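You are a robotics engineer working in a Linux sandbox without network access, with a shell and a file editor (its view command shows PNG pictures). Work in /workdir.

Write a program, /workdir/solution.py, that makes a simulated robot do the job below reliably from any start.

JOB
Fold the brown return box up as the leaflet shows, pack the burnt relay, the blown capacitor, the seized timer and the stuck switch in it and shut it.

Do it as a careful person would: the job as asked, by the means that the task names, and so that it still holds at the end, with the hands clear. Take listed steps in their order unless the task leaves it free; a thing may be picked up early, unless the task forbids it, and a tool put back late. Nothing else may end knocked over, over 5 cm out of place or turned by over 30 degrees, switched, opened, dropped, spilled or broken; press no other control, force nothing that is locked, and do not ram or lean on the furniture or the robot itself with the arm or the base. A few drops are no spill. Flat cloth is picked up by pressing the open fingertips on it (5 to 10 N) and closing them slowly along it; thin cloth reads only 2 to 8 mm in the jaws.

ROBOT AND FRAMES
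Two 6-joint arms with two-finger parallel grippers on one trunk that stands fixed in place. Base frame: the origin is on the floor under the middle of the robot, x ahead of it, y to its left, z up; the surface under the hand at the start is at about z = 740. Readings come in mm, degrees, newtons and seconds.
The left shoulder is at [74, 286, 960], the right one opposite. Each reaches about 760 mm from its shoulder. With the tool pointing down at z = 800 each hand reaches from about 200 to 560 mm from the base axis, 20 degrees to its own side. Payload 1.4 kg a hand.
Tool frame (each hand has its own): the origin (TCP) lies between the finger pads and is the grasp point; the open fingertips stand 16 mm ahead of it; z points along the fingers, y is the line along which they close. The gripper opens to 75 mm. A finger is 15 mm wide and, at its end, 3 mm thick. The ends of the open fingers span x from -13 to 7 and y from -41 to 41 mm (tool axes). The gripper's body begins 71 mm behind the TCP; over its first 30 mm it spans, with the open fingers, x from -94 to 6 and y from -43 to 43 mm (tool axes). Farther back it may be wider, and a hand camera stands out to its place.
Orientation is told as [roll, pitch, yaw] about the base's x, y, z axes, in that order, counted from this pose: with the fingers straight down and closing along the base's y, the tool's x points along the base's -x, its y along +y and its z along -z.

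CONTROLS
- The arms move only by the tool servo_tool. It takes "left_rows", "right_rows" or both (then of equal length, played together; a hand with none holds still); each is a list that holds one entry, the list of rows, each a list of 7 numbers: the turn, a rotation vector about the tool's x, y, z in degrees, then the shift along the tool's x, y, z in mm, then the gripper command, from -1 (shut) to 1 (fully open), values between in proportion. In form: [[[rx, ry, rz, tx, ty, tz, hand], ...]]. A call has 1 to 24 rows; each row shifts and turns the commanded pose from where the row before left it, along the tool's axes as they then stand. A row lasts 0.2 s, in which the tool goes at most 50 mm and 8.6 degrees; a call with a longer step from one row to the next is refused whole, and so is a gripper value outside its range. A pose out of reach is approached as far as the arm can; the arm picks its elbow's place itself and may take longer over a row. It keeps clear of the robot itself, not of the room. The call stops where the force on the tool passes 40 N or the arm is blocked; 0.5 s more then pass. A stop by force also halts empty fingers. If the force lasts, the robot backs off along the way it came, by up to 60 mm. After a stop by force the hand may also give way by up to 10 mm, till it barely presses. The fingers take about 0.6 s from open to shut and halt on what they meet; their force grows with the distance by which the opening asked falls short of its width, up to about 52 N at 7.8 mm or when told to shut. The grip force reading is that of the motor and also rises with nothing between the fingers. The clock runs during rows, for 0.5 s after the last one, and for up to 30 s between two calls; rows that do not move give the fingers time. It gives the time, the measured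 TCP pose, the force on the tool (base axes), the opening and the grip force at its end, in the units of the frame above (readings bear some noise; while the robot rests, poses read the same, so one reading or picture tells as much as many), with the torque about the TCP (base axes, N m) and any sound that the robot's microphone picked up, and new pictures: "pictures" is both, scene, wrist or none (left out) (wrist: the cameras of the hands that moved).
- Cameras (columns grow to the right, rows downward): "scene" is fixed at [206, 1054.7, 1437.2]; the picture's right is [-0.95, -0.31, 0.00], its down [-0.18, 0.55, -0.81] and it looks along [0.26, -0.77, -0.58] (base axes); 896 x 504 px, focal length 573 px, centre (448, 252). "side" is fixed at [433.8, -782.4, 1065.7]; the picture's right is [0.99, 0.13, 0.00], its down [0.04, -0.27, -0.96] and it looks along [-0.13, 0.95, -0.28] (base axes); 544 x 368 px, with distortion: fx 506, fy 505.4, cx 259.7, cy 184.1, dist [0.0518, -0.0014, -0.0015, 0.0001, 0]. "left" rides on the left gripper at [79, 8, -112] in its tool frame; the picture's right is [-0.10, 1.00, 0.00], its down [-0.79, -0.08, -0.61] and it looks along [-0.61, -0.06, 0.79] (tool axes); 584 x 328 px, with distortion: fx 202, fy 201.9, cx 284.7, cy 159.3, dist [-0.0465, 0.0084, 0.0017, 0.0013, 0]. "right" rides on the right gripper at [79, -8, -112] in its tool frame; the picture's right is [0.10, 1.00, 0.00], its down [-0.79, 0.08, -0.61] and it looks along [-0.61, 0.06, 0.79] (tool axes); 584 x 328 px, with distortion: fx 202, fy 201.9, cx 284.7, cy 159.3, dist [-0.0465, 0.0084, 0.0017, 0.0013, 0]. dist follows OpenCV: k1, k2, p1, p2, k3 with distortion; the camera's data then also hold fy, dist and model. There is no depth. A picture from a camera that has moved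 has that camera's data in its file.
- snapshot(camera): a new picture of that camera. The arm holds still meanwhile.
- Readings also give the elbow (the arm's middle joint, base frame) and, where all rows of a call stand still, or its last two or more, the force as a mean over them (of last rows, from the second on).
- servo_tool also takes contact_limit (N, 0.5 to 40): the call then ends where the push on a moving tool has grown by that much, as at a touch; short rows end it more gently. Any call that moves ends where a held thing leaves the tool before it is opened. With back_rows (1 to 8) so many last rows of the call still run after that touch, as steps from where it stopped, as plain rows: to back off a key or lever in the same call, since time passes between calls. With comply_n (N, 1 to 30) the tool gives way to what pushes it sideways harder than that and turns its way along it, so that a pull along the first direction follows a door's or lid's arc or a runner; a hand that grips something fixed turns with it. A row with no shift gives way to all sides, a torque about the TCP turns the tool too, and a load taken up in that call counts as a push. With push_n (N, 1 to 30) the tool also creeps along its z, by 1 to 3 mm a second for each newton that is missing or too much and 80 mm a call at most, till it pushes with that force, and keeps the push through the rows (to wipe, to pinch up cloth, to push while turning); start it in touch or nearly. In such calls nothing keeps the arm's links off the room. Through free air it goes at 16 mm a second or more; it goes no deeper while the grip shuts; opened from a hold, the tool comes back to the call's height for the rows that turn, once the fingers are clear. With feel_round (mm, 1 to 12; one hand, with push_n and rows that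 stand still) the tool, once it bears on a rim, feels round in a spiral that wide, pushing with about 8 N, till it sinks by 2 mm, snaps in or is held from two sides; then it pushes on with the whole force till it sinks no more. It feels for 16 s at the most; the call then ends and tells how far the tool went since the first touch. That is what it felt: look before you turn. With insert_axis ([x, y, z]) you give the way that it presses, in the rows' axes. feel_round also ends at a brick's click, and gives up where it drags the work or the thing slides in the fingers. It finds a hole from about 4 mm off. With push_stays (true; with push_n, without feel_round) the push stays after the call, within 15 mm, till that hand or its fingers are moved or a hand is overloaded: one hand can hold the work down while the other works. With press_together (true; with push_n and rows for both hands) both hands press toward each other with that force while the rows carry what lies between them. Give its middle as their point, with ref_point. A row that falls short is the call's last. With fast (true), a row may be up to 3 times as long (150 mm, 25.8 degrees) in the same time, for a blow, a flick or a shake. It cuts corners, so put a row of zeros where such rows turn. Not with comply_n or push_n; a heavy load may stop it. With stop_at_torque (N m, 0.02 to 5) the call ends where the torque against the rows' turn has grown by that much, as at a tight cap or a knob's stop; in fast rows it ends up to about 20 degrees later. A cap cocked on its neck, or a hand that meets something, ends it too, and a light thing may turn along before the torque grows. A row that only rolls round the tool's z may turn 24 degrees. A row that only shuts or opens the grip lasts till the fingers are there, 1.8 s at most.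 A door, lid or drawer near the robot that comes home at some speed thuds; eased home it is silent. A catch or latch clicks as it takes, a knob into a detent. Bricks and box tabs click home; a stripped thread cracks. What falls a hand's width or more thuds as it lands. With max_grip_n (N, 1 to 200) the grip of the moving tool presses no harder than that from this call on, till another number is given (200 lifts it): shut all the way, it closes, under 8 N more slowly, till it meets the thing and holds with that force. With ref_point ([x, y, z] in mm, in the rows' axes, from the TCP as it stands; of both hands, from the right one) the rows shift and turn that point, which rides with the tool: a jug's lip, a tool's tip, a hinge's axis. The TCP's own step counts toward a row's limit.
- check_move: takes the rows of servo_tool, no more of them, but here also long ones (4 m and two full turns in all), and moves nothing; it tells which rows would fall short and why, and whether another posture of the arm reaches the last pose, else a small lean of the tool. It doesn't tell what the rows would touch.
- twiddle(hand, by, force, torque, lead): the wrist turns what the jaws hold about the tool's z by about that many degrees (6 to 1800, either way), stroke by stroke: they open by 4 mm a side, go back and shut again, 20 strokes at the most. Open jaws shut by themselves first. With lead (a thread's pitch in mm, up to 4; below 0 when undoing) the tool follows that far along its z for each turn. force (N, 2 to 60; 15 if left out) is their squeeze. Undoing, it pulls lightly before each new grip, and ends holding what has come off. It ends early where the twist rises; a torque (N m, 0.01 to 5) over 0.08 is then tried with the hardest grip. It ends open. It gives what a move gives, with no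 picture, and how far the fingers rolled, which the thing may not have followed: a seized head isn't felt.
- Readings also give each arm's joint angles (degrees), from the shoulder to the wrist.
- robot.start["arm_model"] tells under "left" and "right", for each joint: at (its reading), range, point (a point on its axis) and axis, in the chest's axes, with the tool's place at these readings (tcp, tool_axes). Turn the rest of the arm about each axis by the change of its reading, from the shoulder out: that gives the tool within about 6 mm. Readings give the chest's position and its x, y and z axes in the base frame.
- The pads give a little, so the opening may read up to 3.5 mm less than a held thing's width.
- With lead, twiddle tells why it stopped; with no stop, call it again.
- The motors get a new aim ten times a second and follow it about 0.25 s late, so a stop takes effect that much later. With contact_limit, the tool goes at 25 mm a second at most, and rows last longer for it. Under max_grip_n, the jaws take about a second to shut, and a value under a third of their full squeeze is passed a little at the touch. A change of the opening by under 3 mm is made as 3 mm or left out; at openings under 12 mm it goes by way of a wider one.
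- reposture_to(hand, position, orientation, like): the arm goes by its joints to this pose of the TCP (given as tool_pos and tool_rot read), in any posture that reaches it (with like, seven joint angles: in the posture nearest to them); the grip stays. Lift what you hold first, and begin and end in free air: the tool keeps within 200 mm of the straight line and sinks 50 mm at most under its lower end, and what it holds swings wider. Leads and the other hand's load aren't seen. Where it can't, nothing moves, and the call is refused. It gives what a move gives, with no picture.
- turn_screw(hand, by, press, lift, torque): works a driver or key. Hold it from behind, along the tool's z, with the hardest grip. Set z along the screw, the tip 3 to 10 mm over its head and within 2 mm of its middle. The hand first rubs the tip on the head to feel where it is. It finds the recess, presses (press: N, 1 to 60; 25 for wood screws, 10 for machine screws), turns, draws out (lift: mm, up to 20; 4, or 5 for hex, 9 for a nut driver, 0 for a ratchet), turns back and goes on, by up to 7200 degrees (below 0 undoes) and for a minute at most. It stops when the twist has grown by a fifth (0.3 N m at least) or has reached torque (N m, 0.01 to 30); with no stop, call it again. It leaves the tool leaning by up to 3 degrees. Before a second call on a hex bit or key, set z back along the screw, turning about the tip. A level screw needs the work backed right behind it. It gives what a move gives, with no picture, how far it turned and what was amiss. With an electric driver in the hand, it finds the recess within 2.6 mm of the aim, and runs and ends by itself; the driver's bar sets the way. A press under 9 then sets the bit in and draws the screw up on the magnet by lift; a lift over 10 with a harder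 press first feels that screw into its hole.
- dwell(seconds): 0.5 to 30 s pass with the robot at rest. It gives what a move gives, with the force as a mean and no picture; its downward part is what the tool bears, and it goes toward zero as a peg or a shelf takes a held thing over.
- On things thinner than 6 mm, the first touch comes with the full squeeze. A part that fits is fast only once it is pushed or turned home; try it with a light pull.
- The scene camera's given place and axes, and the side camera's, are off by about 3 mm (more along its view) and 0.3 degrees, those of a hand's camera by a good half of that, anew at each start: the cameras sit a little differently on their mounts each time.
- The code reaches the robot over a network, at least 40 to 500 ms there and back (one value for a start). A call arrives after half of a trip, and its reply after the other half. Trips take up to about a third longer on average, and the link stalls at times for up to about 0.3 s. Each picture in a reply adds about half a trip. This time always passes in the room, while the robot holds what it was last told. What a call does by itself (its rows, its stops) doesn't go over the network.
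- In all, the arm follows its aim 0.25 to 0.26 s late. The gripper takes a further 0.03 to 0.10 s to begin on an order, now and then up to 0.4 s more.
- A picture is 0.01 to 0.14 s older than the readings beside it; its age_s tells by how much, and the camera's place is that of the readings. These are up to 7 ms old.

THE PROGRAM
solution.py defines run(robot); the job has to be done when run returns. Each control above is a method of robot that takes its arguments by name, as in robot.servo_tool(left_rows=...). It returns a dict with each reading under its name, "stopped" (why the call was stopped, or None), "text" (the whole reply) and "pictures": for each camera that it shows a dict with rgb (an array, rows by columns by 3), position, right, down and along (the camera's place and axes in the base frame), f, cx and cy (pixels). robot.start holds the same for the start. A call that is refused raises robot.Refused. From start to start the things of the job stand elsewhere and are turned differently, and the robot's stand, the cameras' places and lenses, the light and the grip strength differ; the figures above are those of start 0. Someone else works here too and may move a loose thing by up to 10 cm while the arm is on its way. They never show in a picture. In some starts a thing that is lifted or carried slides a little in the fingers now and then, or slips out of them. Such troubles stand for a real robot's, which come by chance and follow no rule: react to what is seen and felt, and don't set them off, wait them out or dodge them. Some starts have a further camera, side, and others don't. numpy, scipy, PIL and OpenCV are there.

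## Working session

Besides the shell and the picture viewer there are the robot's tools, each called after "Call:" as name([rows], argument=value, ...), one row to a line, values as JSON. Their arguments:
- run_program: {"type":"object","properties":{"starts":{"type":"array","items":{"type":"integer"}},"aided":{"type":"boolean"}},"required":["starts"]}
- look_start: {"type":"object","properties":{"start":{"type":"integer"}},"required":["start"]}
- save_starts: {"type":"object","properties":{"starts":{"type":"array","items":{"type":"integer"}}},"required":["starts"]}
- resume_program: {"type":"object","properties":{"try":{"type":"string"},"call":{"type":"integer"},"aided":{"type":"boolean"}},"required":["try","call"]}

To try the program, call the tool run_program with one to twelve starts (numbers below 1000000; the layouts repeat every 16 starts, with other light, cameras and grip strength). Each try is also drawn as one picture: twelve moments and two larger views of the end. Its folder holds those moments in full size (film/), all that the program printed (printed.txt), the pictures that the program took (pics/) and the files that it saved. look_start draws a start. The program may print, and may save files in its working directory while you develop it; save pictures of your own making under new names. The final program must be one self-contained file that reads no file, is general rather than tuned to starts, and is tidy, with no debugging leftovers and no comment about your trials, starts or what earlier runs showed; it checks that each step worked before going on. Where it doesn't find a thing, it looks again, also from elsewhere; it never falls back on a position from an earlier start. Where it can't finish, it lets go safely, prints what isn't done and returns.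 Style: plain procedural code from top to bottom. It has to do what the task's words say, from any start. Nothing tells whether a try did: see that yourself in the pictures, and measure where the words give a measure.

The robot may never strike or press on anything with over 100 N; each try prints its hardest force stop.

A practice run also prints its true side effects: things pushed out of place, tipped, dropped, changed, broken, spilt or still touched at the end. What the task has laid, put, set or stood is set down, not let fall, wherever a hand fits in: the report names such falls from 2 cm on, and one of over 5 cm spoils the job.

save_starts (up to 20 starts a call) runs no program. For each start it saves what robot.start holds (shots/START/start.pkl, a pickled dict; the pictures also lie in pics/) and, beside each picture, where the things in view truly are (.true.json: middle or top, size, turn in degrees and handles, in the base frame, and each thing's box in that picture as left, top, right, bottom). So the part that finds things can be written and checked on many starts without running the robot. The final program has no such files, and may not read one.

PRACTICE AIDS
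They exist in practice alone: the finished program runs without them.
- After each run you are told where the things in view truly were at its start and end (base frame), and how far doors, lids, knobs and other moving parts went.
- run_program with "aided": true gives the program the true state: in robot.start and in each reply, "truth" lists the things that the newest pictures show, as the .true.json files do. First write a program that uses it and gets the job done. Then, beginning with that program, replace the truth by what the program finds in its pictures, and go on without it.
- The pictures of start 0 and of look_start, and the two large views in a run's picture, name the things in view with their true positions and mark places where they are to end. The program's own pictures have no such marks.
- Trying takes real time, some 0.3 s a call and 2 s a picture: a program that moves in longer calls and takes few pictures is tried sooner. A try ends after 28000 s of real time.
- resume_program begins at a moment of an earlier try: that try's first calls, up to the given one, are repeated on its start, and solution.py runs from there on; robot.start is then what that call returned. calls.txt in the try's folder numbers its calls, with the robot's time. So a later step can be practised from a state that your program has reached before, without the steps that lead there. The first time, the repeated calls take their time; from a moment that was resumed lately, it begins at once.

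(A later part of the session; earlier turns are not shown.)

```bash
cd /workdir && cat p/d_parts.py
```

```text
# ---------------------------------------------------------------- moving the parts

GRASP = np.array([0.0, 0.0, 6.0])       # the point of the tool that goes to a part's middle
THINNEST = 12       # the least that the jaws read with a part in them
PARKING = [np.array([x, y, TABLE]) for x in (618, 548) for y in (-335, -262)]
HANDOVER = [np.array([x, y, TABLE]) for x in (450, 380, 310, 510) for y in (-100, -170, -30)]
FLAT_STATION = (400, -10, 0)        # x, y and heading for the sides and ears
MAIN_STATION = (380, -170, 90)      # for the front wall, the flap, packing and shutting
WING_STATION = (310, -30, 0)


def off_blank(place, pose):
    """How far a place is from the flat blank when that lies at x, y and heading."""
    x, y, a = np.moveaxis(np.asarray(pose, float), -1, 0)
    u = np.abs((place[0] - x) * sin(a) - (place[1] - y) * cos(a))
    v = (place[0] - x) * cos(a) + (place[1] - y) * sin(a)
    return np.min([np.hypot(np.maximum(u - half, 0), np.maximum(np.maximum(low - v, v - high), 0))
                   for half, low, high in ((141, -137, 134), (129, 134, 268), (88, -186, 324))], 0)


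def box_pose():
    return np.array([*S.origin[:2], S.heading])


def survey():
    """Rough places of the parts, seen from the next pair of lookouts."""
    S.surveys += 1
    go_both(*(lookout(hand, (S.surveys - 1) % 3) for hand in HANDS), clear=200)
    views = [upright_view(take_view(hand)) for hand in HANDS] + [take_view('scene')]
    rest('left')
    return spot_parts(views, -365 if S.surveys < 3 else -480)


def inspect(place):
    """The parts round a place as a hand's camera shows them from close by, the nearest first."""
    hand = 'right' if np.linalg.norm(place - shoulder('right')) < 665 else 'left'
    out = (place - shoulder(hand)) * [1, 1, 0]
    spot = shoulder(hand) + unit(out) * np.clip(np.linalg.norm(out), 190, 560) + 95 * UP
    for shift, lean in product((0, 30, 60), (5, -10, 20, -25, 35)):
        R = upright(heading(out), lean, out)
        if reaches(hand, spot + [shift, 0, 0], R):
            break
    if hand == 'left' or tip('left')[1] < 300:
        rest(OTHER[hand])
    go(hand, spot + [shift, 0, 0], R, 75)
    return parts_near(take_view(hand), place)


def choose_grip(part, goals, others):
    """A hand, tool axes and opening to take a part with, and the first goal that it can be set down at."""
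    picks = []
    for hand, quarter, pitch in product(HANDS, (0, 180, 90, 270), range(-25, 46, 5)):
        yaw, gap = part.yaw + quarter, min(part.size[quarter % 180 == 0] + 28, 75)
        R = upright(yaw, pitch, way(yaw))
        corners = np.vstack([BULK - GRASP, [(0, side * (gap / 2 + 6), 10) for side in (-1, 1)]]) @ R.T
        room = min(apart(part.place + corner, others) for corner in corners if corner[2] < 22)
        if all(reaches(hand, part.place + z * UP, R, GRASP) for z in (12, 62)):
            picks.append((abs(pitch - 15) + 25 * (quarter % 180 > 0) + 6 * max(38 - room, 0), hand, R, gap, pitch))
    for place, yaw, steepest in goals:
        for _, hand, R, gap, pitch in sorted(picks, key=lambda pick: pick[0]):
            Q = upright(yaw, pitch, way(yaw))
            if pitch <= steepest and all(reaches(hand, place + z * UP, Q, GRASP) for z in (12, 62)):
                return hand, R, gap, place, Q
    return None


def draw_into_reach(part, others):
    """Presses the fingertips on a part that lies where it cannot be gripped, and draws it over the table."""
    hand = min(HANDS, key=lambda hand: apart(part.place, [shoulder(hand)]))
    out, top = part.place - shoulder(hand), PART_TOP * UP
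    axes = [upright(heading(out) + roll * SIGN[hand], lean, out)
            for lean in (0, -15, 15, -30, 30, -40, 40, 45, 50, 55, 60) for roll in (0, 90)]
    axes = [R for R in axes if all(reaches(hand, part.place + z * UP, R) for z in (15, 55))]
    pulls = [r * way(a) for r in (50, 80, 110) for a in range(0, 360, 15)]
    pulls = [pull for pull in pulls if axes and reaches(hand, part.place + pull + top, axes[0]) and all(
        S.room_at(part.place + k * pull) and apart(part.place + k * pull, others) > 55 for k in (0.5, 1))]
    if not pulls:
        raise Trouble('the %s is out of reach' % part.name)
    R, pull = axes[0], min(pulls, key=lambda pull: apart(part.place + pull, HANDOVER))
    rest(OTHER[hand])
    go(hand, part.place + top + 35 * UP, R, 0, clear=70)
    seen = parts_near(take_view(hand), part.place, 70)
    if seen and apart(part.place, [seen[0].place]) < 28:
        start = seen[0].place + top + lag(hand) * [1, 1, 0]
        move(hand, [to(start + 12 * UP), pressing(hand, start, R, -4 * UP)], step=10)
        move(hand, [pressing(hand, start + k * pull, R, 2 * unit(pull) - 4 * UP) for k in (0, 0.5, 1)], step=12)
        part.place = tip(hand) * [1, 1, 0] + TABLE * UP
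        move(hand, [to(tip(hand), R), to(tip(hand) + 60 * UP)])


def take_part(part, goals, others):
    """Picks a part up. Gives the hand and where to put it, or None if it is no longer or not yet held."""
    relays = [(place, heading(place - shoulder(hand)), 45) for hand in HANDS[::-1] for place in HANDOVER
              if apart(place, others + [part.place]) > 75 and S.room_at(place)]
    choice = choose_grip(part, goals + relays, others)
    if not choice:
        return draw_into_reach(part, others)
    hand, R, gap, goal, Q = choice
    if hand == 'left':
        rest('right')
    go(hand, part.place + 55 * UP, R, 75, GRASP, 70)
    seen = parts_near(take_view(hand), part.place, 70)
    twist = wrap(seen[0].yaw - part.yaw, 180 if part.name in PARTS else 90) if seen else 90
    if abs(twist) > 20 or apart(part.place, [seen[0].place]) > 28:
        return None
    R = turn(UP, twist) @ R
    part.place = seen[0].place
    ahead = lag(hand, GRASP) * [1, 1, 0]
    move(hand, [to(part.place + ahead + 50 * UP, R, gap), to(part.place + ahead + 26 * UP),
                to(part.place + ahead + 6 * UP, rows=4)], GRASP, step=15)
    S.level = tip(hand, GRASP)[2] - TABLE
    settle(hand, part.place + S.level * UP, GRASP)
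    if grip(hand, 20) > THINNEST and S.level < 27:
        S.carrying = hand, part.place, R
        if carry(hand, part.place + (S.level + 40) * UP, R, 0):
            return hand, goal, Q
    release(hand, 75, 45 * UP)
    return None


def carry(hand, place, R, clear):
    """Takes the held part to a place. If it slips out, notes where it is to be looked for and tells so."""
    for _ in range(3):
        arrived = move(hand, route(hand, place, R, None, GRASP, clear), GRASP, step=25)
        if (opening(hand) if arrived else grip(hand, 20)) < THINNEST:
            S.carrying = None
            S.spots.append(tip(hand, GRASP) * [1, 1, 0] + TABLE * UP)
            return False
        if np.linalg.norm(tip(hand, GRASP) - place) < 25:
            return True
    raise Trouble('the %s hand was stopped on its way' % hand)


def put_down(hand, place, R, clear):
    """Sets the held part down and lets it go. Tells whether it was held till then."""
    if not carry(hand, place + (S.level + 25) * UP, R, S.level + clear):
        return False
    move(hand, [to(place + lag(hand, GRASP) * [1, 1, 0] + (S.level - 12) * UP)], GRASP, step=7)
    S.carrying = None
    release(hand, np.clip(opening(hand) + 16, 35, 75), 60 * UP)
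    return True


def park_parts():
    """Moves the parts out of the way, as far as there is room for them."""
    S.room_at = lambda place: off_blank(place, box_pose()) > 40
    for _ in range(30):
        if len(S.parked) == len(PARTS):
            return
        S.spots = [spot for spot in S.spots if apart(spot, S.parked) > 45]
        if not S.spots:
            S.spots = survey()
            continue
        S.spots.sort(key=lambda spot: (apart(spot, PARKING) > 70, off_blank(spot, FLAT_STATION), spot[0]))
        seen = [part for part in inspect(S.spots.pop(0)) if apart(part.place, S.parked) > 45]
        if not seen:
            continue
        part = seen[0]
        S.spots = [other.place for other in seen[1:]] + [
            spot for spot in S.spots if apart(spot, [other.place for other in seen]) > 45]
        others = S.spots + S.parked
        free = [place for place in PARKING if apart(place, others) > 58 and S.room_at(place)]
        if not free:
            S.spots.append(part.place)
            return
        taken = take_part(part, [(free[0], 0, 45)], others)
        if not taken:
            S.spots.append(part.place)
        elif put_down(*taken, 44):
            (S.parked if taken[1] is free[0] else S.spots).append(taken[1])
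    raise Trouble('only %d of the parts were found' % len(S.parked))


# ---------------------------------------------------------------- pushing the flat blank into place

MIDDLE, SPREAD = 65, 185        # v of the blank's centre of friction, and the radius at which that friction acts
OUTLINE = np.array([(side * u, v) for side in (-1, 1) for u, v in (
    (88, -186), (135, -132), (141, 0), (137, 128), (129, 190), (129, 260), (70, 324))], float)


def list_pushes():
    """Pushes on the blank's edge, which turn it, and drags on its face, which don't.

    For each: the point that it acts on, the way in from the edge, the motion (u, v, turn) and its length."""
    edges = [((side * u, v), (-side * du, dv)) for side in (-1, 1) for u, vs, du, dv in (
        (140, (-105, -55, 0, 40, 65, 100), 1, 0), (128, (200, 240), 1, 0), (112, [-137], 0, 1),
        (65, [-184], 0, 1), (0, [-184], 0, 1), (108, [268], 0.35, -0.94), (45, [324], 0, -1)) for v in vs]
    pushes = []
    for (point, inward), slant, length in product(edges, (-22, 0, 22), (20, 45, 80, 130)):
        lever, (du, dv, _) = np.subtract(point, (0, MIDDLE)), way(heading(inward) + slant)
        spin = (lever[0] * dv - lever[1] * du) / SPREAD ** 2
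        scale = length / np.hypot(du - spin * lever[1], dv + spin * lever[0])
        pushes.append((*point, *inward, du * scale, dv * scale, np.degrees(spin * scale), length))
    home = np.array([S.U, S.V])[:, :2] @ (FLAT_STATION - box_pose())[:2]
    shifts = [home] + [length * way(a)[:2] for length in (40, 85, 140) for a in range(0, 360, 24)]
    for point, shift in product(((0, 0), (0, 205), (-50, 0), (50, 0), (0, -55)), shifts):
        pushes.append((*point, 0, 0, *shift, 0, np.linalg.norm(shift)))
    return np.array(pushes)


def placed(poses, points):
    """x and y of points (u, v) of the box when it lies at poses (x, y, heading)."""
    a, u, v = poses[..., 2], points[..., 0], points[..., 1]
    return poses[..., :2] + np.stack([u * sin(a) + v * cos(a), v * sin(a) - u * cos(a)], -1)


def pushed(poses, pushes, share=1.0):
    """The poses of the blank after a share of each push."""
    du, dv, spin = np.moveaxis(share * pushes[..., 4:7], -1, 0)
    middle = placed(poses, np.array([0, MIDDLE]))
    a = poses[..., 2] + spin / 2
    middle = middle + np.sinc(spin / 360)[..., None] * np.stack([du * sin(a) + dv * cos(a),
                                                                  dv * sin(a) - du * cos(a)], -1)
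    turned = np.concatenate([middle, (a + spin / 2)[..., None]], -1)
    return np.concatenate([placed(turned, np.array([0, -MIDDLE])), turned[..., 2:]], -1)


def stroke(pushes):
    """How much farther than the blank the fingertip goes: in a drag it slips."""
    return np.where(pushes[..., 2:4].any(-1, keepdims=True), 1, 1.35)


def misplaced(poses, station):
    """How far poses are from a station; up to 1 will do."""
    off = poses - np.array(station)
    return np.sqrt((off[..., 0] / 20) ** 2 + (off[..., 1] / 25) ** 2 + (wrap(off[..., 2]) / 8) ** 2)


def pushing_hand(start, end):
    """For the ways of a fingertip: whether the left hand is the one to go them, and whether it can."""
    far = [np.maximum(*(np.linalg.norm(p - shoulder(hand)[:2], axis=-1) for p in (start, end))) for hand in HANDS]
    near = [np.minimum(*(np.linalg.norm(p - shoulder(hand)[:2], axis=-1) for p in (start, end))) for hand in HANDS]
    away = [np.maximum((unit(end - start) * unit(end - shoulder(hand)[:2])).sum(-1), 0) for hand in HANDS]
    cost = [np.where((n > 190) & (f < 570 - 110 * a ** 2), np.abs(f - 350), 999) for n, f, a in zip(near, far, away)]
    return cost[0] < cost[1], np.minimum(*cost) < 999


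def plan_push(futile):
    """The first of a few pushes that take the blank to its station, clear of the leaflet, the parts and the edge."""
    pushes, poses, firsts, costs = list_pushes(), box_pose()[None], np.array([-1]), np.zeros(1)
    corners = placed(poses[0], OUTLINE)
    best = (np.inf, None)
    for _ in range(6):
        i, k = np.indices((len(poses), len(pushes))).reshape(2, -1)
        ends = pushed(poses[i], pushes[k])
        start = placed(poses[i], pushes[k, :2] - 30 * pushes[k, 2:4])
        end = placed(pushed(poses[i], pushes[k], stroke(pushes[k])), pushes[k, :2])
        good = pushing_hand(start, end)[1] & on_free_ground(start + 35) & on_free_ground(end + 35)
        good &= np.minimum(start[:, 0], end[:, 0]) > max(S.near_edge, 255)
        for point in futile:
            good &= (firsts[i] >= 0) | (pushes[k, :2] != point).any(1)
        for place in S.parked + S.spots:
            good &= np.minimum(*(np.linalg.norm(p - place[:2], axis=1) for p in (start, end))) > 55
        i, k, ends = i[good], k[good], ends[good]
        cost = costs[i] + 1 + pushes[k, 7] / 250
        order = np.argsort(cost + 0.4 * misplaced(ends, FLAT_STATION))[:6000]
        i, k, ends, cost = i[order], k[order], ends[order], cost[order]
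        good = np.ones(len(i), bool)
        for between in (pushed(poses[i], pushes[k], 0.5), ends):
            points = placed(between[:, None], OUTLINE)
            good &= on_free_ground(points).all(1) & (points[..., 0].max(1) < max(790, corners[:, 0].max()))
            good &= points[..., 0].min(1) > min(150, corners[:, 0].min() - 10)
            for place in S.parked + S.spots:
                good &= off_blank(place, between) > min(42, off_blank(place, box_pose()) - 3)
        _, kept = np.unique(np.round(ends[good] / [20, 20, 8]), axis=0, return_index=True)
        kept = np.flatnonzero(good)[np.sort(kept)[:120]]
        if not len(kept):
            break
        poses, firsts, costs = ends[kept], np.where(firsts[i[kept]] < 0, k[kept], firsts[i[kept]]), cost[kept]
        totals = costs + 2 * np.maximum(misplaced(poses, FLAT_STATION) - 0.5, 0)
        best = min(best, (totals.min(), firsts[totals.argmin()]))
        if best[0] < costs.min() + 1:
            break
    if best[1] is None:
        raise Trouble('the blank cannot be pushed into place')
    return pushes[best[1]]


def push_points(push):
    """The way of the fingertip through a push or a drag."""
    points = [placed(box_pose(), push[:2] - 30 * push[2:4])]
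    points += [placed(pushed(box_pose(), push, share * stroke(push)), push[:2] + 4 * push[2:4])
               for share in (0.05, 0.25, 0.5, 0.75, 1)]
    return [np.array([*point, TABLE]) for point in points]


def sliding_axes(hand, point, onward):
    """Tool axes for a fingertip that slides over the table. It must not lean into its way, or it would jam."""
    out = unit(point - shoulder(hand))
    side = np.cross(UP, out)
    lean = np.interp(np.linalg.norm(point - shoulder(hand)), [400, 570], [0, 30]) * out
    for most in (18, 9, 0):
        tilt = lean - np.clip((lean @ onward + 4) * (side @ onward) / ((side @ onward) ** 2 + 0.05), -most, most) * side + 0.01 * out
        R = upright(heading(out), np.linalg.norm(tilt), tilt)
        if reaches(hand, point, R):
            break
    return swing_to_reach(hand, R[:, 1], [(point, R), (point + 60 * UP, R)]) @ R


def push_blank():
    """Takes the flat blank to its station, with a fingertip that slides on the table or presses on the card."""
    futile = []
    for _ in range(24):
        if misplaced(box_pose(), FLAT_STATION) < 1.15:
            return
        push = plan_push(futile)
        points = push_points(push)
        onward = unit(points[-1] - points[0])
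        hand = 'left' if pushing_hand(points[0][:2], points[-1][:2])[0] else 'right'
        axes = [sliding_axes(hand, point, onward) for point in points]
        rest(OTHER[hand])
        go(hand, points[0] + 70 * UP, axes[0], 0, clear=70)
        look(hand)
        before, points, ahead = box_pose(), push_points(push), lag(hand) * [1, 1, 0]
        move(hand, [to(points[0] + ahead + 18 * UP), to(points[0] + ahead - 9 * UP, rows=4)])
        depth = (tip(hand)[2] - TABLE) * UP
        path = [pressing(hand, point + depth, R, 2.5 * onward - 3 * UP) for point, R in zip(points, axes)]
        move(hand, path, step=14)
        short = np.clip((points[-1] - tip(hand)) @ onward, 0, 35)
        if short > 10:
            move(hand, [to(path[-1][0] + short * onward + 2 * UP)], step=14)
        move(hand, [to(tip(hand) - 4 * onward + 15 * UP, axes[-1]), to(tip(hand) - 10 * onward + 90 * UP)])
        S.fit[[0, 1, FOLDS]] = pushed(before, push)
        if not locate(take_view('scene'), 25, 130):
            find_again()
        go_by(hand)
        moved = np.linalg.norm(placed(box_pose(), push[:2]) - placed(before, push[:2]))
        futile = futile + [push[:2]] if moved < 0.3 * push[7] else []
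    raise Trouble('the blank would not go into place')


def first_look():
    """Finds the blank, and roughly the parts, in the first pictures."""
    if not locate(S.first_views[0], 180, 230):
        find_again()
    corners = placed(box_pose(), OUTLINE)
    S.bounds = np.vstack([corners + 12, (480, 9999), (9999, 215)])
    S.near_edge = corners[:, 0].min() + 15
    S.spots = spot_parts(S.first_views[:1] + [upright_view(view) for view in S.first_views[1:]], -365)


def clear_table():
    """Parks the parts and pushes the blank to where both hands reach it."""
    rest('left')
    park_parts()
    if not locate(take_view('scene')):
        find_again()
    push_blank()
    park_parts()
    if len(S.parked) < len(PARTS):
        raise Trouble('there is no room to put the parts aside')
```

```bash
cd /workdir && sed -n 1,330p p/e_fold.py
```

```text
# ---------------------------------------------------------------- ways of handling the card

def crease(middle, out, up=UP):
    """A crease by a point of it, the way out along its flat panel, and the way in which that folds."""
    return SimpleNamespace(middle=middle, out=out, up=up, axis=np.cross(out, up), swing=np.eye(3))


def ray(K, a):
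    return K.out * cos(a) + K.up * sin(a)


def arc(K, a, r):
    return K.middle + r * ray(K, a)


def polar(K, point):
    x, y = np.array([K.out, K.up]) @ (point - K.middle)
    return wrap(heading((x, y)) - 90) + 90, np.hypot(x, y)


def poise(hand, u, v, toward, work, lean=26, above=60):
    """Brings a hand over a point that it is to hold down, and the other to its place, axes and opening for work."""
    place = at(u, v, 3)
    R = across(hand, place, toward, lean, toward)
    R = swing_to_reach(hand, toward, [(place + 90 * UP, R), (place + 30 * toward, R)]) @ R
    go_both(**{hand: (place + above * UP, R, 0), OTHER[hand]: work})
    look(hand)
    return at(u, v, 3), R


def take_wall(hand, u, v, R, newtons):
    """Grips a side wall. Gives the tool axes that it is held with."""
    before = S.heading
    go(hand, at(u, v, 28) - 50 * R[:, 2], R, 40)
    look(hand)
    place, R = at(u, v, 28), turn(UP, S.heading - before) @ R
    ahead = lag(hand)
    move(hand, [to(place + ahead - 35 * R[:, 2], R), to(place + ahead)], step=15)
    settle(hand, place)
    if not 0.8 < grip(hand, newtons) < 5 or tip(hand)[2] > place[2] + 10:
        raise Trouble('the %s hand missed the side wall' % hand)
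    return R


def walls_up():
    return [side for side in HANDS[::-1] if fold(side + ' side') > 70]


def slide(station):
    """Draws the box over the table by a side wall."""
    for hand, side, v in product(HANDS[::-1], walls_up(), (0, -35, 35)):
        point, R = np.array([91.5 * SIGN[side], v]), across(hand, at(91.5 * SIGN[side], v), S.U)
        path = sliding_path(point, R, station)
        if all(reaches(hand, place + z * UP, Q) for place, Q in path for z in (0, 60)):
            break
    else:
        raise Trouble('the box is out of reach')
    rest(OTHER[hand])
    path = sliding_path(point, take_wall(hand, *point, R, 30), station)
    ahead = lag(hand) * UP
    move(hand, [to(place + ahead, Q) for place, Q in path[1:]], step=16, swing=5)
    settle(hand, path[-1][0])
    held = opening(hand) > 0.8
    release(hand, 30, 55 * UP)
    believe(np.r_[station[:2], S.fit[2:FOLDS], station[2], S.fit[FOLDS + 1:]])
    if not held:
        raise Trouble('the box slipped from the %s hand' % hand)
    look(hand, 14, 5)


def sliding_path(point, R, station):
    """Places and axes for a hand that holds a point (u, v) of the box while that goes to a station."""
    change = station - box_pose()
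    change[2] = wrap(change[2])
    return [(np.array([*placed(box_pose() + k * change, point), S.origin[2] + 28]), turn(UP, k * change[2]) @ R)
            for k in np.linspace(0, 1, 7)]


def bring(station):
    """Gets the box to a station unless it is there."""
    for _ in range(3):
        if misplaced(box_pose(), station) < 1.5:
            return
        slide(station) if walls_up() else push_blank()
    raise Trouble('the box would not go into place')


def finger(hand, K, a):
    """Tool axes for pushing a panel over with the shut fingers when it stands at an angle."""
    return K.swing @ across(hand, K.middle, K.out, np.interp(a, [25, 60, 95], [48, 30, 16]))


def sweeping_start(hand, K, length, pitch=0):
    """Sets the swing that a hand needs all through folding a panel. Gives the place, axes and opening to start at."""
    K.swing = turn((0, -1, 0), pitch)
    poses = [(arc(K, a, length + r), finger(hand, K, a)) for a, r in ((8, 25), (45, 70), (100, 0), (160, 25))]
    K.swing = swing_to_reach(hand, K.out, poses) @ K.swing
    return arc(K, 0, length + 28) + 65 * UP, finger(hand, K, 0), 0


def get_under(hand, K, length, depth=10):
    """Feels for the table beside a panel, then slips the shut fingertips under its edge."""
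    R, ahead = finger(hand, K, 0), lag(hand) * [1, 1, 0]
    spot = arc(K, 0, length + 22) + ahead
    move(hand, [to(spot + 15 * UP), pressing(hand, spot, R, -3 * UP)], step=14)
    K.middle[2] = tip(hand)[2]
    move(hand, [to(arc(K, 0, length + 22) + ahead + 2 * UP, R), to(arc(K, 0, length + 4) + 2 * UP),
                to(arc(K, 0, length - depth - 5) + 3 * UP)], step=12)


def sweep(hand, K, length, peak, press, fresh):
    """Pushes a panel round its crease to an angle, presses it flat if told to, and lets it come back."""
    push, lever = 4 if fresh else 1.5, length - 13
    a, r = polar(K, tip(hand))
    for _ in range(10):
        b, before = min(a + 26, peak + 8), a
        inward = np.interp(a, [30, 50, 80], [1.5, 3, 0]) * (r > lever)
        move(hand, [pressing(hand, arc(K, b, r + np.clip(lever - r, -5, 8)), finger(hand, K, b),
                             push * ray(K, b + 85) - inward * ray(K, b))], step=20)
        a, r = polar(K, tip(hand))
        push = min(0.16 * np.linalg.norm(lag(hand)), 10)
        if a > peak - 8 or r > length + 8 or a > 100 and a < before + 3:
            break
    R = finger(hand, K, a)
    if a > 60 and r > length + 1:
        move(hand, [to(tip(hand) + 45 * UP, R)])
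        return
    if press and a > 95:
        a = 165
        move(hand, [pressing(hand, arc(K, b, lever), R, share * press * ray(K, b + 85))
                    for b, share in ((135, 0.4), (152, 0.65), (a, 1))], step=14)
    back = 0.42 * a
    move(hand, [to(arc(K, b, length - 10), R) for b in np.linspace(a, back, 5)]
         + [to(arc(K, back, length + 25)), to(arc(K, back, length + 25) + 40 * UP)], step=20)


def rock(end):
    """Gives the front wall (end -1) or the back wall (1) its first bend by rocking the tray over that crease."""
    for hand, s in product(HANDS[::-1], (-1, 1)):
        R = turn(S.U, 24 * end) @ across(hand, at(91.5 * s, 35 * end), S.U)
        if all(reaches(hand, *rocked(91.5 * s, end, R, a)) for a in (-8, 0, 58)):
            break
    else:
        raise Trouble('the box is out of reach')
    rest(OTHER[hand])
    R = take_wall(hand, 91.5 * s, 35 * end, R, 50)
    move(hand, [pressing(hand, *rocked(91.5 * s, end, R, a), -9 * min(1, a / 14) * UP) for a in (14, 28, 42, 55)], step=20)
    move(hand, [to(*rocked(91.5 * s, end, R, a)) for a in (36, 18, 0)], step=20)
    release(hand, 30, -55 * R[:, 2])


def rocked(u, end, R, a):
    T, pivot = turn(S.U, -a * end), at(0, 81.6 * end)
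    return pivot + T @ (at(u, 35 * end, 28) - pivot), T @ R


# ---------------------------------------------------------------- the sides and their ears

def edge_axes(hand, K, lean, corner):
    """Tool axes for lifting the blank's far edge; with corner, that end of the fingertip is lowest and leads."""
    R, end = across(hand, arc(K, 0, 212), K.out, lean), S.V * np.sign(corner)
    return turn(np.cross(UP, end), abs(corner)) @ turn(np.cross(K.out, end), abs(corner)) @ R if corner else R


def lift_edge(hand, K, R, push):
    """Lifts the flat blank by its edge, which clings to a finger's pad. Tells whether that held."""
    ref = pad(R, K.out, 70)
    spot = arc(K, 0, 247) + lag(hand) * [1, 1, 0]
    move(hand, [to(spot + 18 * UP, R), pressing(hand, spot, R, -4 * UP, ref)], ref, step=14)
    K.middle[2] = tip(hand, ref)[2]
    move(hand, [pressing(hand, arc(K, 0, 232), R, -n * K.out - 5 * UP, ref) for n in (3, push)], ref, step=10)
    r, path = polar(K, tip(hand, ref))[1], []
    for a in (0, 3, 6, 10, 16, 25, 35, 45, 56, 42, 28):
        Q = turn(K.axis, 0.7 * a) @ R
        Q = swing_to_reach(hand, Q[:, 1], [(arc(K, a, r - 40), Q)], ref, 70) @ Q
        path.append(pressing(hand, arc(K, a, r), Q, ray(K, a + 90) - push * ray(K, a), ref))
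    for part in (path[:6], path[6:9]):
        move(hand, part, ref, step=20)
        if polar(K, tip(hand, ref))[1] < r - 4.5 * push:
            move(hand, [to(arc(K, 25, r + 30), R), to(arc(K, 0, 250) + 50 * UP)], ref)
            return False
    move(hand, path[9:] + [to(arc(K, 27, r + 22), R), to(arc(K, 22, r + 50))], ref)
    return True


def bend_side(side):
    """Gives a side wall its first bend: one hand holds it down, the other tilts the rest of the blank up."""
    s, hand, name = SIGN[side], OTHER[side], side + ' side'
    bring(FLAT_STATION)
    inward = -s * S.U
    R = across(hand, at(-120 * s, 0), inward, 5)
    pin(side, *poise(side, 116 * s, 20, inward, (at(-120 * s, 0, 60), R, 70), 35, 45), 20, 3 * inward)
    look(hand)
    K = crease(at(91.5 * s, 0), -s * S.U)
    for lean, corner, push in ((5, 7, 6), (5, -7, 6), (16, 0, 6), (-3, 0, 8), (10, 7, 9), (10, -7, 9)):
        if lift_edge(hand, K, edge_axes(hand, K, lean, corner), push):
            break
    unpin(side)
    expect(name, 16)
    look(side, 14, 4, [(name, 0, 36)])
    if fold(name) < 9:
        raise Trouble('the %s did not bend' % name)


def raise_side(side):
    """Folds a side wall far over, so that it springs back to upright."""
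    s, holder, name = SIGN[side], OTHER[side], side + ' side'
    bring(FLAT_STATION)
    for press in (27, 31, 34):
        K = crease(at(91.5 * s, 0, 1.5), s * S.U)
        pin(holder, *poise(holder, -40 * s, 0, K.out, sweeping_start(side, K, 49)), 22, 4 * K.out)
        look(side)
        K.middle = at(91.5 * s, 0, 1.5)
        get_under(side, K, 49)
        sweep(side, K, 49, 126, press, fold(name) < 40)
        unpin(holder)
        expect(name, 86)
        for end in ('front', 'back'):
            expect('%s %s ear' % (side, end), -25)
        go(holder, at(25 * s, -20, 105), upright(S.heading))
        look(holder, unsure=[(name, 0, 112), (side + ' front ear', -60, 10), (side + ' back ear', -60, 10)])
        if fold(name) > 83:
            return
    if fold(name) < 78:
        raise Trouble('the %s does not stand' % name)


def ear_crease(side, end):
    s = SIGN[side]
    K = crease(at(91.5 * s, 78.3 * end, 28), end * S.V, -s * S.U)
    K.swing = swing_to_reach(side, S.U, [(arc(K, a, 42) + 52 * UP, ear_axes(K, a)) for a in (-30, 0, 50)])
    return K


def ear_axes(K, a):
    return turn(K.axis, a) @ K.swing @ upright(S.heading)


def swing_ear(hand, K, start):
    """Grips an ear and turns it inward."""
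    R, ahead = ear_axes(K, max(start, -30)), lag(hand)
    move(hand, [to(arc(K, start, 38) + ahead + 35 * UP, R, 50), to(arc(K, start, 38) + ahead)], step=15)
    if 0.8 < grip(hand, 25) < 5:
        move(hand, [pressing(hand, arc(K, a, 38), ear_axes(K, a), 1.5 * ray(K, a + 90))
                    for a in np.linspace(max(start, -30), 68, 8)[1:]], step=12)
    release(hand, 30, 45 * UP)


def pinch_ear(hand, K, start, lead):
    """Pushes an ear on round with one finger, and pinches it flat against its side wall.

    The finger widens upward, so it meets the ear by lead nearer to the crease than its tip is."""
    R = ear_axes(K, 0)
    ref = pad(R, K.up, 60)
    path = [pressing(hand, arc(K, a, np.interp(a, [start, 70], [50 - lead, 35])) + lead * K.out - 2 * UP, R,
                     (a > start) * 1.5 * ray(K, a + 90), ref) for a in np.linspace(start, 130, 7)]
    move(hand, [to(path[0][0] + 45 * UP, R, 60)], ref, step=30)
    move(hand, path, ref, step=14)
    flat = K.middle - 31 * K.out + 2 * K.up - 3 * UP
    move(hand, [to(flat + lag(hand) * [0.5, 0.5, 0], R, 0, 5), to(None, rows=2)], max_grip_n=30)
    away = flat + 8 * K.up + (42 + lead) * K.out
    move(hand, [to(flat + 8 * K.up + 6 * K.out, R, 50, 3), to(away), to(away + 50 * UP)], step=18)


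def fold_ear(side, end):
    s, holder, name = SIGN[side], OTHER[side], side + (' back ear' if end > 0 else ' front ear')
    bring(FLAT_STATION)
    K = ear_crease(side, end)
    work = arc(K, fold(name), 38) + 48 * UP, ear_axes(K, np.clip(fold(name), -30, 0)), 50
    pin(holder, *poise(holder, -42 * s, -25 * end, s * S.U, work))
    look(side, unsure=[(name, -60, 100)])
    if fold(name) < 10:
        swing_ear(side, ear_crease(side, end), fold(name))
        expect(name, 30)
        look(side, unsure=[(name, -60, 100)])
    if fold(name) >= 5:
        pinch_ear(side, ear_crease(side, end), fold(name) - (35 if end > 0 else 50), 7 if end > 0 else 23)
        expect(name, 88)
        look(side, unsure=[(name, -60, 100)])
    unpin(holder)
    if fold(name) < 80:
        raise Trouble('the %s does not stay in' % name)


# ---------------------------------------------------------------- the front wall

def straddling(K, v, z, gap, lean, push, down, rows=0):
    """A waypoint with the right hand's outer fingertip at v and z from the front crease, pushing in and down."""
    place = K.middle - v * K.out + (z - 1.5) * UP + gap / 2 * (UP * sin(lean) - K.out * cos(lean))
    return pressing('right', place, across('right', K.middle, K.out, lean), -push * K.out - down * UP, TIP, gap, rows)


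def roll_front():
    """Stands the front wall up and rolls the inner wall down over the ears, between the fingers."""
    K = crease(at(0, -81.7, 1.5), -S.V)
    R = across('right', K.middle, K.out, 50)
    pin('left', *poise('left', 0, 25, K.out, (arc(K, 0, 130) + 70 * UP, R, 0), 30, 70), 20, 3 * K.out)
    look('right', unsure=[('front wall', 0, 60)])
    if fold('front wall') < 6:
        raise Trouble('the front wall did not bend')
    K = crease(at(0, -81.7, 1.5), -S.V)
    get_under('right', K, 102)
    move('right', [pressing('right', arc(K, a, np.interp(a, [45, 70], [93, 86])), R, 1.8 * ray(K, a + 90) - (a < 50) * 1.5 * ray(K, a))
                   for a in range(20, 71, 10)], step=14)
    move('right', [straddling(K, *pose) for pose in (
        (-60, 40, 56, 50, 1.5, 0, 4), (-36, 44, 56, 50, 2, 0), (-18, 42, 56, 50, 3, 1), (-3, 36, 56, 50, 4, 2),
        (-3, 35, 46, 36, 4, 3))], step=10, max_grip_n=200)
    for pose in ((34, 34, 32, 4, 5, 3), (33, 28, 22, 4, 9, 3), (30, 28, 0, 3, 12)):
        move('right', [straddling(K, -3, *pose)], step=10)
    for z, down in ((16, 12), (12, 17), (12, 23)):
        if tip('right')[2] > K.middle[2] + 22:
            move('right', [straddling(K, -3, z, 28, 0, 2, down)], step=8)
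    for gap in (22, 16, 10):
        move('right', [straddling(K, -3, 12, gap, 0, 1, 0, 2)])
    for name, angle in (('front wall', 52), ('wall top', 56), ('inner wall', 32)):
        expect(name, angle)
    if not 6.5 < grip('right', 25) < 12:
        raise Trouble('the inner wall did not roll in')
    wall = tip('right') * [1, 1, 0] + (K.middle[2] + 24) * UP
    release('right', 20, wall - tip('right'))
    return wall


def seat_tabs(wall):
    """Holds the doubled wall lightly and pushes it down till both tabs have clicked, then presses its top square."""
    R = across('right', wall, S.V)
    for u, squeeze, push in ((0, 9, 30), (0, 14, 35), (40, 12, 33), (-40, 12, 33)):
        if S.clicks < 2:
```

```bash
cd /workdir && sed -n 331,620p p/e_fold.py
```

```text
            move('right', [to(wall + u * S.U + lag('right'), R)], step=15)
            grip('right', squeeze)
            ahead = lag('right') * [1, 1, 0]
            move('right', [pressing('right', tip('right') + ahead - 0.25 * push * UP, R, -push * UP)], step=5)
            move('right', [to(tip('right') + ahead, R), to(None, gap=20)], step=15)
    release('right', 22 if S.clicks > 1 else 60, 70 * UP)
    unpin('left')
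    rest('left')
    if S.clicks < 2:
        raise Trouble('the tabs did not click into their slots')
    for name in ('front wall', 'wall top', 'inner wall', 'left front ear', 'right front ear', 'left side', 'right side'):
        expect(name, 90)
    top, R = wall + 2 * S.V + 28 * UP, across('right', wall, S.U)
    move('right', [to(top + 18 * UP, R, 40)])
    settle('right', top + 12 * UP)
    ahead = lag('right') * [1, 1, 0]
    move('right', [to(top + ahead), pressing('right', top + ahead, R, -34 * UP)], step=5)
    move('right', [to(top + ahead, R), to(top + 45 * UP)], step=20)


def fold_front():
    bring(MAIN_STATION)
    if fold('front wall') < 10:
        rock(-1)
        expect('front wall', 22)
    S.clicks = 0
    seat_tabs(roll_front())
    look('right', 14, 4)


# ---------------------------------------------------------------- the lid

def bend_back():
    """Bends the back wall a little, so that the lid floats over the table."""
    bring(MAIN_STATION)
    rock(1)
    expect('back wall', 16)
    expect('lid', 2)
    look('right', 14, 4, [('back wall', 0, 36)])
    if fold('back wall') < 6:
        raise Trouble('the back wall did not bend')


def fold_on_lid(hand, name, u, v, out, length, peak, press, pitch):
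    """Gets under a panel of the floating lid, holds the lid down with the other hand and folds the panel."""
    holder = OTHER[hand]
    K = crease(at(u, v, 1.5), out)
    held = poise(holder, -u / 6, 200, out, sweeping_start(hand, K, length, pitch), above=85)
    look(hand)
    K.middle = at(u, v, 1.5)
    get_under(hand, K, length, 26)
    pin(holder, *held)
    sweep(hand, K, length, peak, press, fold(name) < 40)
    unpin(holder)
    expect(name, 93 if press else 50)
    look(hand, 14, 4, [('back wall', 0, 36), (name, 0, 112)])


def fold_wing(side):
    for _ in range(3):
        bring(WING_STATION)
        fold_on_lid(side, side + ' wing', 86.7 * SIGN[side], 220, SIGN[side] * S.U, 42, 122, 13, 18)
        if fold(side + ' wing') > 85:
            return
    if fold(side + ' wing') < 78:
        raise Trouble('the %s wing does not stand' % side)


def fold_flap():
    """Folds the flap only so far that it stays springy and will hold the lid shut."""
    for _ in range(3):
        bring(MAIN_STATION)
        fold_on_lid('left', 'flap', 0, 283.7, S.V, 40, 118, 0, 0)
        if fold('flap') > 37:
            return
    raise Trouble('the flap did not fold')


def behind_lid(wall, lid, r, off):
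    """The point off the lid's outer face, r from its crease, with the back wall and the lid at these angles."""
    return on_panel('lid', 0, 130.4 + r, -off, {'back wall': wall, 'lid': lid})


def raise_back():
    bring(MAIN_STATION)
    R = across('left', at(0, 200), S.V, 50)
    pin('right', *poise('right', 0, 5, S.V, (at(0, 350, 90), R, 0), 18, 75))
    look('left', unsure=[('back wall', 0, 56)])
    wall, lid = fold('back wall'), fold('lid')
    under = behind_lid(wall, lid, 125, 18)
    under[2] = max(under[2], TABLE + 3)
    move('left', [to(under + 70 * S.V), to(under)], step=20)
    move('left', [to(behind_lid(wall + (90 - wall) * k, lid, 120, 12 - 9 * k)) for k in (0.2, 0.4, 0.6, 0.8, 1)]
         + [to(behind_lid(90, *point)) for point in ((lid, 120, 25), (0, 25, 25), (0, 20, 3), (0, 20, -18))], step=20)
    move('left', [to(at(0, 150, 80)), to(at(0, 280, 90))])
    unpin('right')
    expect('back wall', 30)
    expect('lid', 3)
    look('right', 14, 4, [('back wall', 10, 70), ('lid', 0, 36)])
    if fold('back wall') < 21:
        raise Trouble('the back wall did not come up')


# ---------------------------------------------------------------- packing and shutting

SLOTS = ((38, 32), (-38, 32), (38, -27), (-38, -27))


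def in_tray(place):
    return np.all(np.abs(in_box(place)[:2]) < (90, 80))


def parts_in_box():
    """Where in the box the right hand's camera sees parts."""
    go('right', at(-10, -15, 95), upright(0, 5), 75)
    view = look('right')
    return [in_box(part.place) for part in parts_near(righted(view, S.fit[3:6]), S.origin, 100, PART_TOP + 3)
            if in_tray(part.place)]


def pack_part(part):
    slot = max(SLOTS, key=lambda slot: min(apart(np.array([*slot, 0]), S.packed), 50))
    goal = at(*slot, 3)
    taken = take_part(part, [(goal, S.heading - 90, 25)], S.spots)
    if not taken:
        S.spots.append(part.place)
    elif taken[1] is not goal:
        if put_down(*taken, 65):
            S.spots.append(taken[1])
    elif carry(taken[0], at(*slot, S.level + 68), taken[2], S.level + 68):
        look(taken[0])
        if put_down(taken[0], at(*slot, 3), taken[2], 0):
            S.packed.append(np.array([*slot, 0]))


def pack():
    bring(MAIN_STATION)
    rest('left')
    S.room_at = lambda place: off_blank(place, box_pose()) > 40
    S.spots, S.parked, S.surveys = S.spots + S.parked, [], 0
    for _ in range(24):
        if not S.spots or len(S.packed) >= len(PARTS) and not S.surveys:
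            if len(parts_in_box()) >= len(PARTS) or len(S.packed) >= len(PARTS) and S.surveys:
                return
            S.spots = [spot for spot in survey() if not in_tray(spot)]
            continue
        spot = S.spots.pop()
        seen = [part for part in inspect(spot) if not in_tray(part.place)]
        if seen and not (in_tray(spot) and apart(seen[0].place, S.spots) < 30):
            S.spots = [spot for spot in S.spots if apart(spot, [seen[0].place]) > 30]
            if len(S.packed) >= len(PARTS):
                S.packed = parts_in_box()
            pack_part(seen[0])
        elif in_tray(spot):
            S.packed.append(in_box(spot))
    raise Trouble('only %d of the parts are in the box' % len(S.packed))


def by_hinge(ahead, above):
    return at(0, 81.5 - ahead, 50.4 + above)


def move_both(left, right, left_ref, right_ref, step):
    play({'left': spread('left', left, left_ref, step, 8), 'right': spread('right', right, right_ref, step, 8)})


def lean_lid_over(L, low):
    """The left hand's open jaws stand the back wall up and tip the lid over the tray, which the right hand stops."""
    R = across('right', at(0, -80), -S.V, 45)
    go_both((at(0, 350, 60), L, 75), (at(0, -140, 75), R, 0))
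    look('right', unsure=[('back wall', 10, 90), ('lid', 0, 80)])
    stop = at(0, -86, 28) + lag('right')
    look('left')
    back = at(0, 83, 30)
    move_both([to(back + 200 * S.V)], [to(stop - 25 * S.V), to(stop)], low, TIP, 15)
    move_both([pressing('left', back + v * S.V, L, -2.5 * S.V - down * UP, low) for v, down in ((55, 0), (25, 1), (0, 2))],
              [pressing('right', stop, R, 2 * S.V, rows=10)], low, TIP, 14)
    move_both([pressing('left', tip('left', low), L, -S.V - 2.2 * UP, low)],
              [to(stop, R, rows=2), to(stop - 60 * S.V + 30 * UP), to(stop - 50 * S.V + 95 * UP, R, 30)], low, TIP, 25)
    expect('back wall', 90)
    expect('lid', 62)
    look('right', unsure=[('lid', 46, 82), ('flap', 26, 100)])


def tuck_flap(L, low):
    """The right hand's jaws take the corner between lid and flap, fold the flap in and lower it behind the front wall."""
    R = across('right', at(0, -80), -S.V, 45)
    under = pad(R, -S.V, 30)
    back, ahead = tip('left', low), lag('right', under)
    move('right', [to(on_panel('flap', 0, 283.7 + 27, lift) + ahead, R) for lift in (-22, -2)], under, step=12)
    for stage in (((162, 34, 0.5, 1), (153, 27, 2, 1)), ((145, 25, 3, 1), (143, 24, 3.5, 1)), ((142, 23, 3.5, 1), (142, 2, 3.5, 3))):
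        given = (tip('left', low) - back) @ S.V
        move_both([pressing('left', back, L, -(1 + push) * S.V - (1 + down) * UP, low, rows=4) for _, _, push, down in stage],
                  [pressing('right', by_hinge(x - given, z), R, push * S.V - down * UP, under, rows=4)
                   for x, z, push, down in stage], low, under, 12)
    move_both([pressing('left', back, L, -2 * S.V - 7 * UP, low, rows=3)],
              [to(None, rows=3), to(by_hinge(160, 8), R, rows=4), to(by_hinge(200, 25)), to(by_hinge(190, 70))], low, under, 15)
    believe(np.r_[at(0, given), S.fit[3:]])


def shut_lid():
    if misplaced(box_pose(), MAIN_STATION) > 4:
        bring(MAIN_STATION)
    L = across('left', at(0, 80), S.V, 38)
    low = pad(L, S.V, 75)
    lean_lid_over(L, low)
    tuck_flap(L, low)
    R, rim = across('right', at(0, -67), S.V), at(0, -67, 52)
    go('right', rim + 45 * UP, R, 22, clear=0)
    ahead = lag('right') * [1, 1, 0]
    move('right', [to(rim + ahead), pressing('right', rim + ahead, R, -10 * UP)], step=8)
    down = tip('right')[2] < rim[2] + 12
    move('left', [to(tip('left', low) + 5 * S.V, L), to(tip('left', low) + 40 * S.V + 60 * UP)], low, step=15)
    move('right', [to(rim + ahead, R), to(rim + 20 * UP, rows=3), to(rim + 95 * UP - 20 * S.V, R, 75)], step=15)
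    rest('left')
    expect('lid', 90)
    expect('flap', 88)
    look('right', 14, 4, [('lid', 30, 94), ('back wall', 50, 92)])
    if not down or fold('lid') + fold('back wall') < 164:
        expect('flap', 55)
        raise Trouble('the lid does not stay shut')


# ---------------------------------------------------------------- the job

STEPS = [('find the box', first_look), ('clear the table', clear_table),
         ('bend the left side', bend_side, 'left'), ('bend the right side', bend_side, 'right'),
         ('raise the left side', raise_side, 'left'), ('raise the right side', raise_side, 'right'),
         ('fold in the right front ear', fold_ear, 'right', -1), ('fold in the left front ear', fold_ear, 'left', -1),
         ('fold in the right back ear', fold_ear, 'right', 1), ('fold in the left back ear', fold_ear, 'left', 1),
         ('fold the front wall', fold_front), ('bend the back wall', bend_back),
         ('fold the right wing', fold_wing, 'right'), ('fold the left wing', fold_wing, 'left'),
         ('fold the flap', fold_flap), ('raise the back wall', raise_back),
         ('pack the parts', pack), ('shut the lid', shut_lid)]
ATTEMPTS = 4


def begin(robot):
    S.robot, S.reply = robot, robot.start
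    S.command = {hand: read_pose(hand) for hand in HANDS}
    S.gap = {hand: opening(hand) for hand in HANDS}
    S.twist, S.pinned, S.carrying, S.changed = dict.fromkeys(HANDS, 0), {}, None, []
    S.camera, S.compared, S.offset = 'scene', set(), {camera: np.zeros(3) for camera in ('scene', *HANDS)}
    S.creased = np.zeros(len(PANELS), bool)
    S.spots, S.parked, S.packed, S.surveys, S.clicks = [], [], [], 0, 0
    S.first_views = [make_view(camera, robot.start['pictures'][camera]) for camera in ('scene', *HANDS)]
    believe(np.r_[430, 130, TABLE, np.zeros(3 + len(PANELS))])


def let_go():
    """Sets down what is carried, and draws both hands back from the box."""
    if S.carrying:
        S.spots.append(S.carrying[1])
        put_down(*S.carrying, 68)
    for hand in sorted(HANDS, key=lambda hand: hand in S.pinned):
        if hand in S.pinned:
            unpin(hand)
        elif tip(hand)[2] < TABLE + 70:
            S.command[hand] = read_pose(hand)
            release(hand, np.clip(opening(hand) + 12, 25, 75), -70 * read_pose(hand)[1][:, 2])


def carry_out(what, step, *arguments):
    """Does a step, and starts it anew after trouble. Tells whether it got done."""
    S.changed = []
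    for attempt in range(ATTEMPTS):
        try:
            if attempt:
                let_go()
                find_again()
            step(*arguments)
            return True
        except (Trouble, S.robot.Refused) as trouble:
            print('Trouble when trying to %s: %s.' % (what, trouble))
    return False


def run(robot):
    begin(robot)
    todo = list(STEPS)
    while todo and carry_out(*todo[0]):
        todo.pop(0)
    try:
        let_go()
        for hand in HANDS:
            rest(hand)
    except (Trouble, robot.Refused) as trouble:
        print('The hands could not be drawn back: %s.' % trouble)
    print('Not done: %s.' % ', '.join(step[0] for step in todo) if todo else 'The box is folded, packed and shut.')
```

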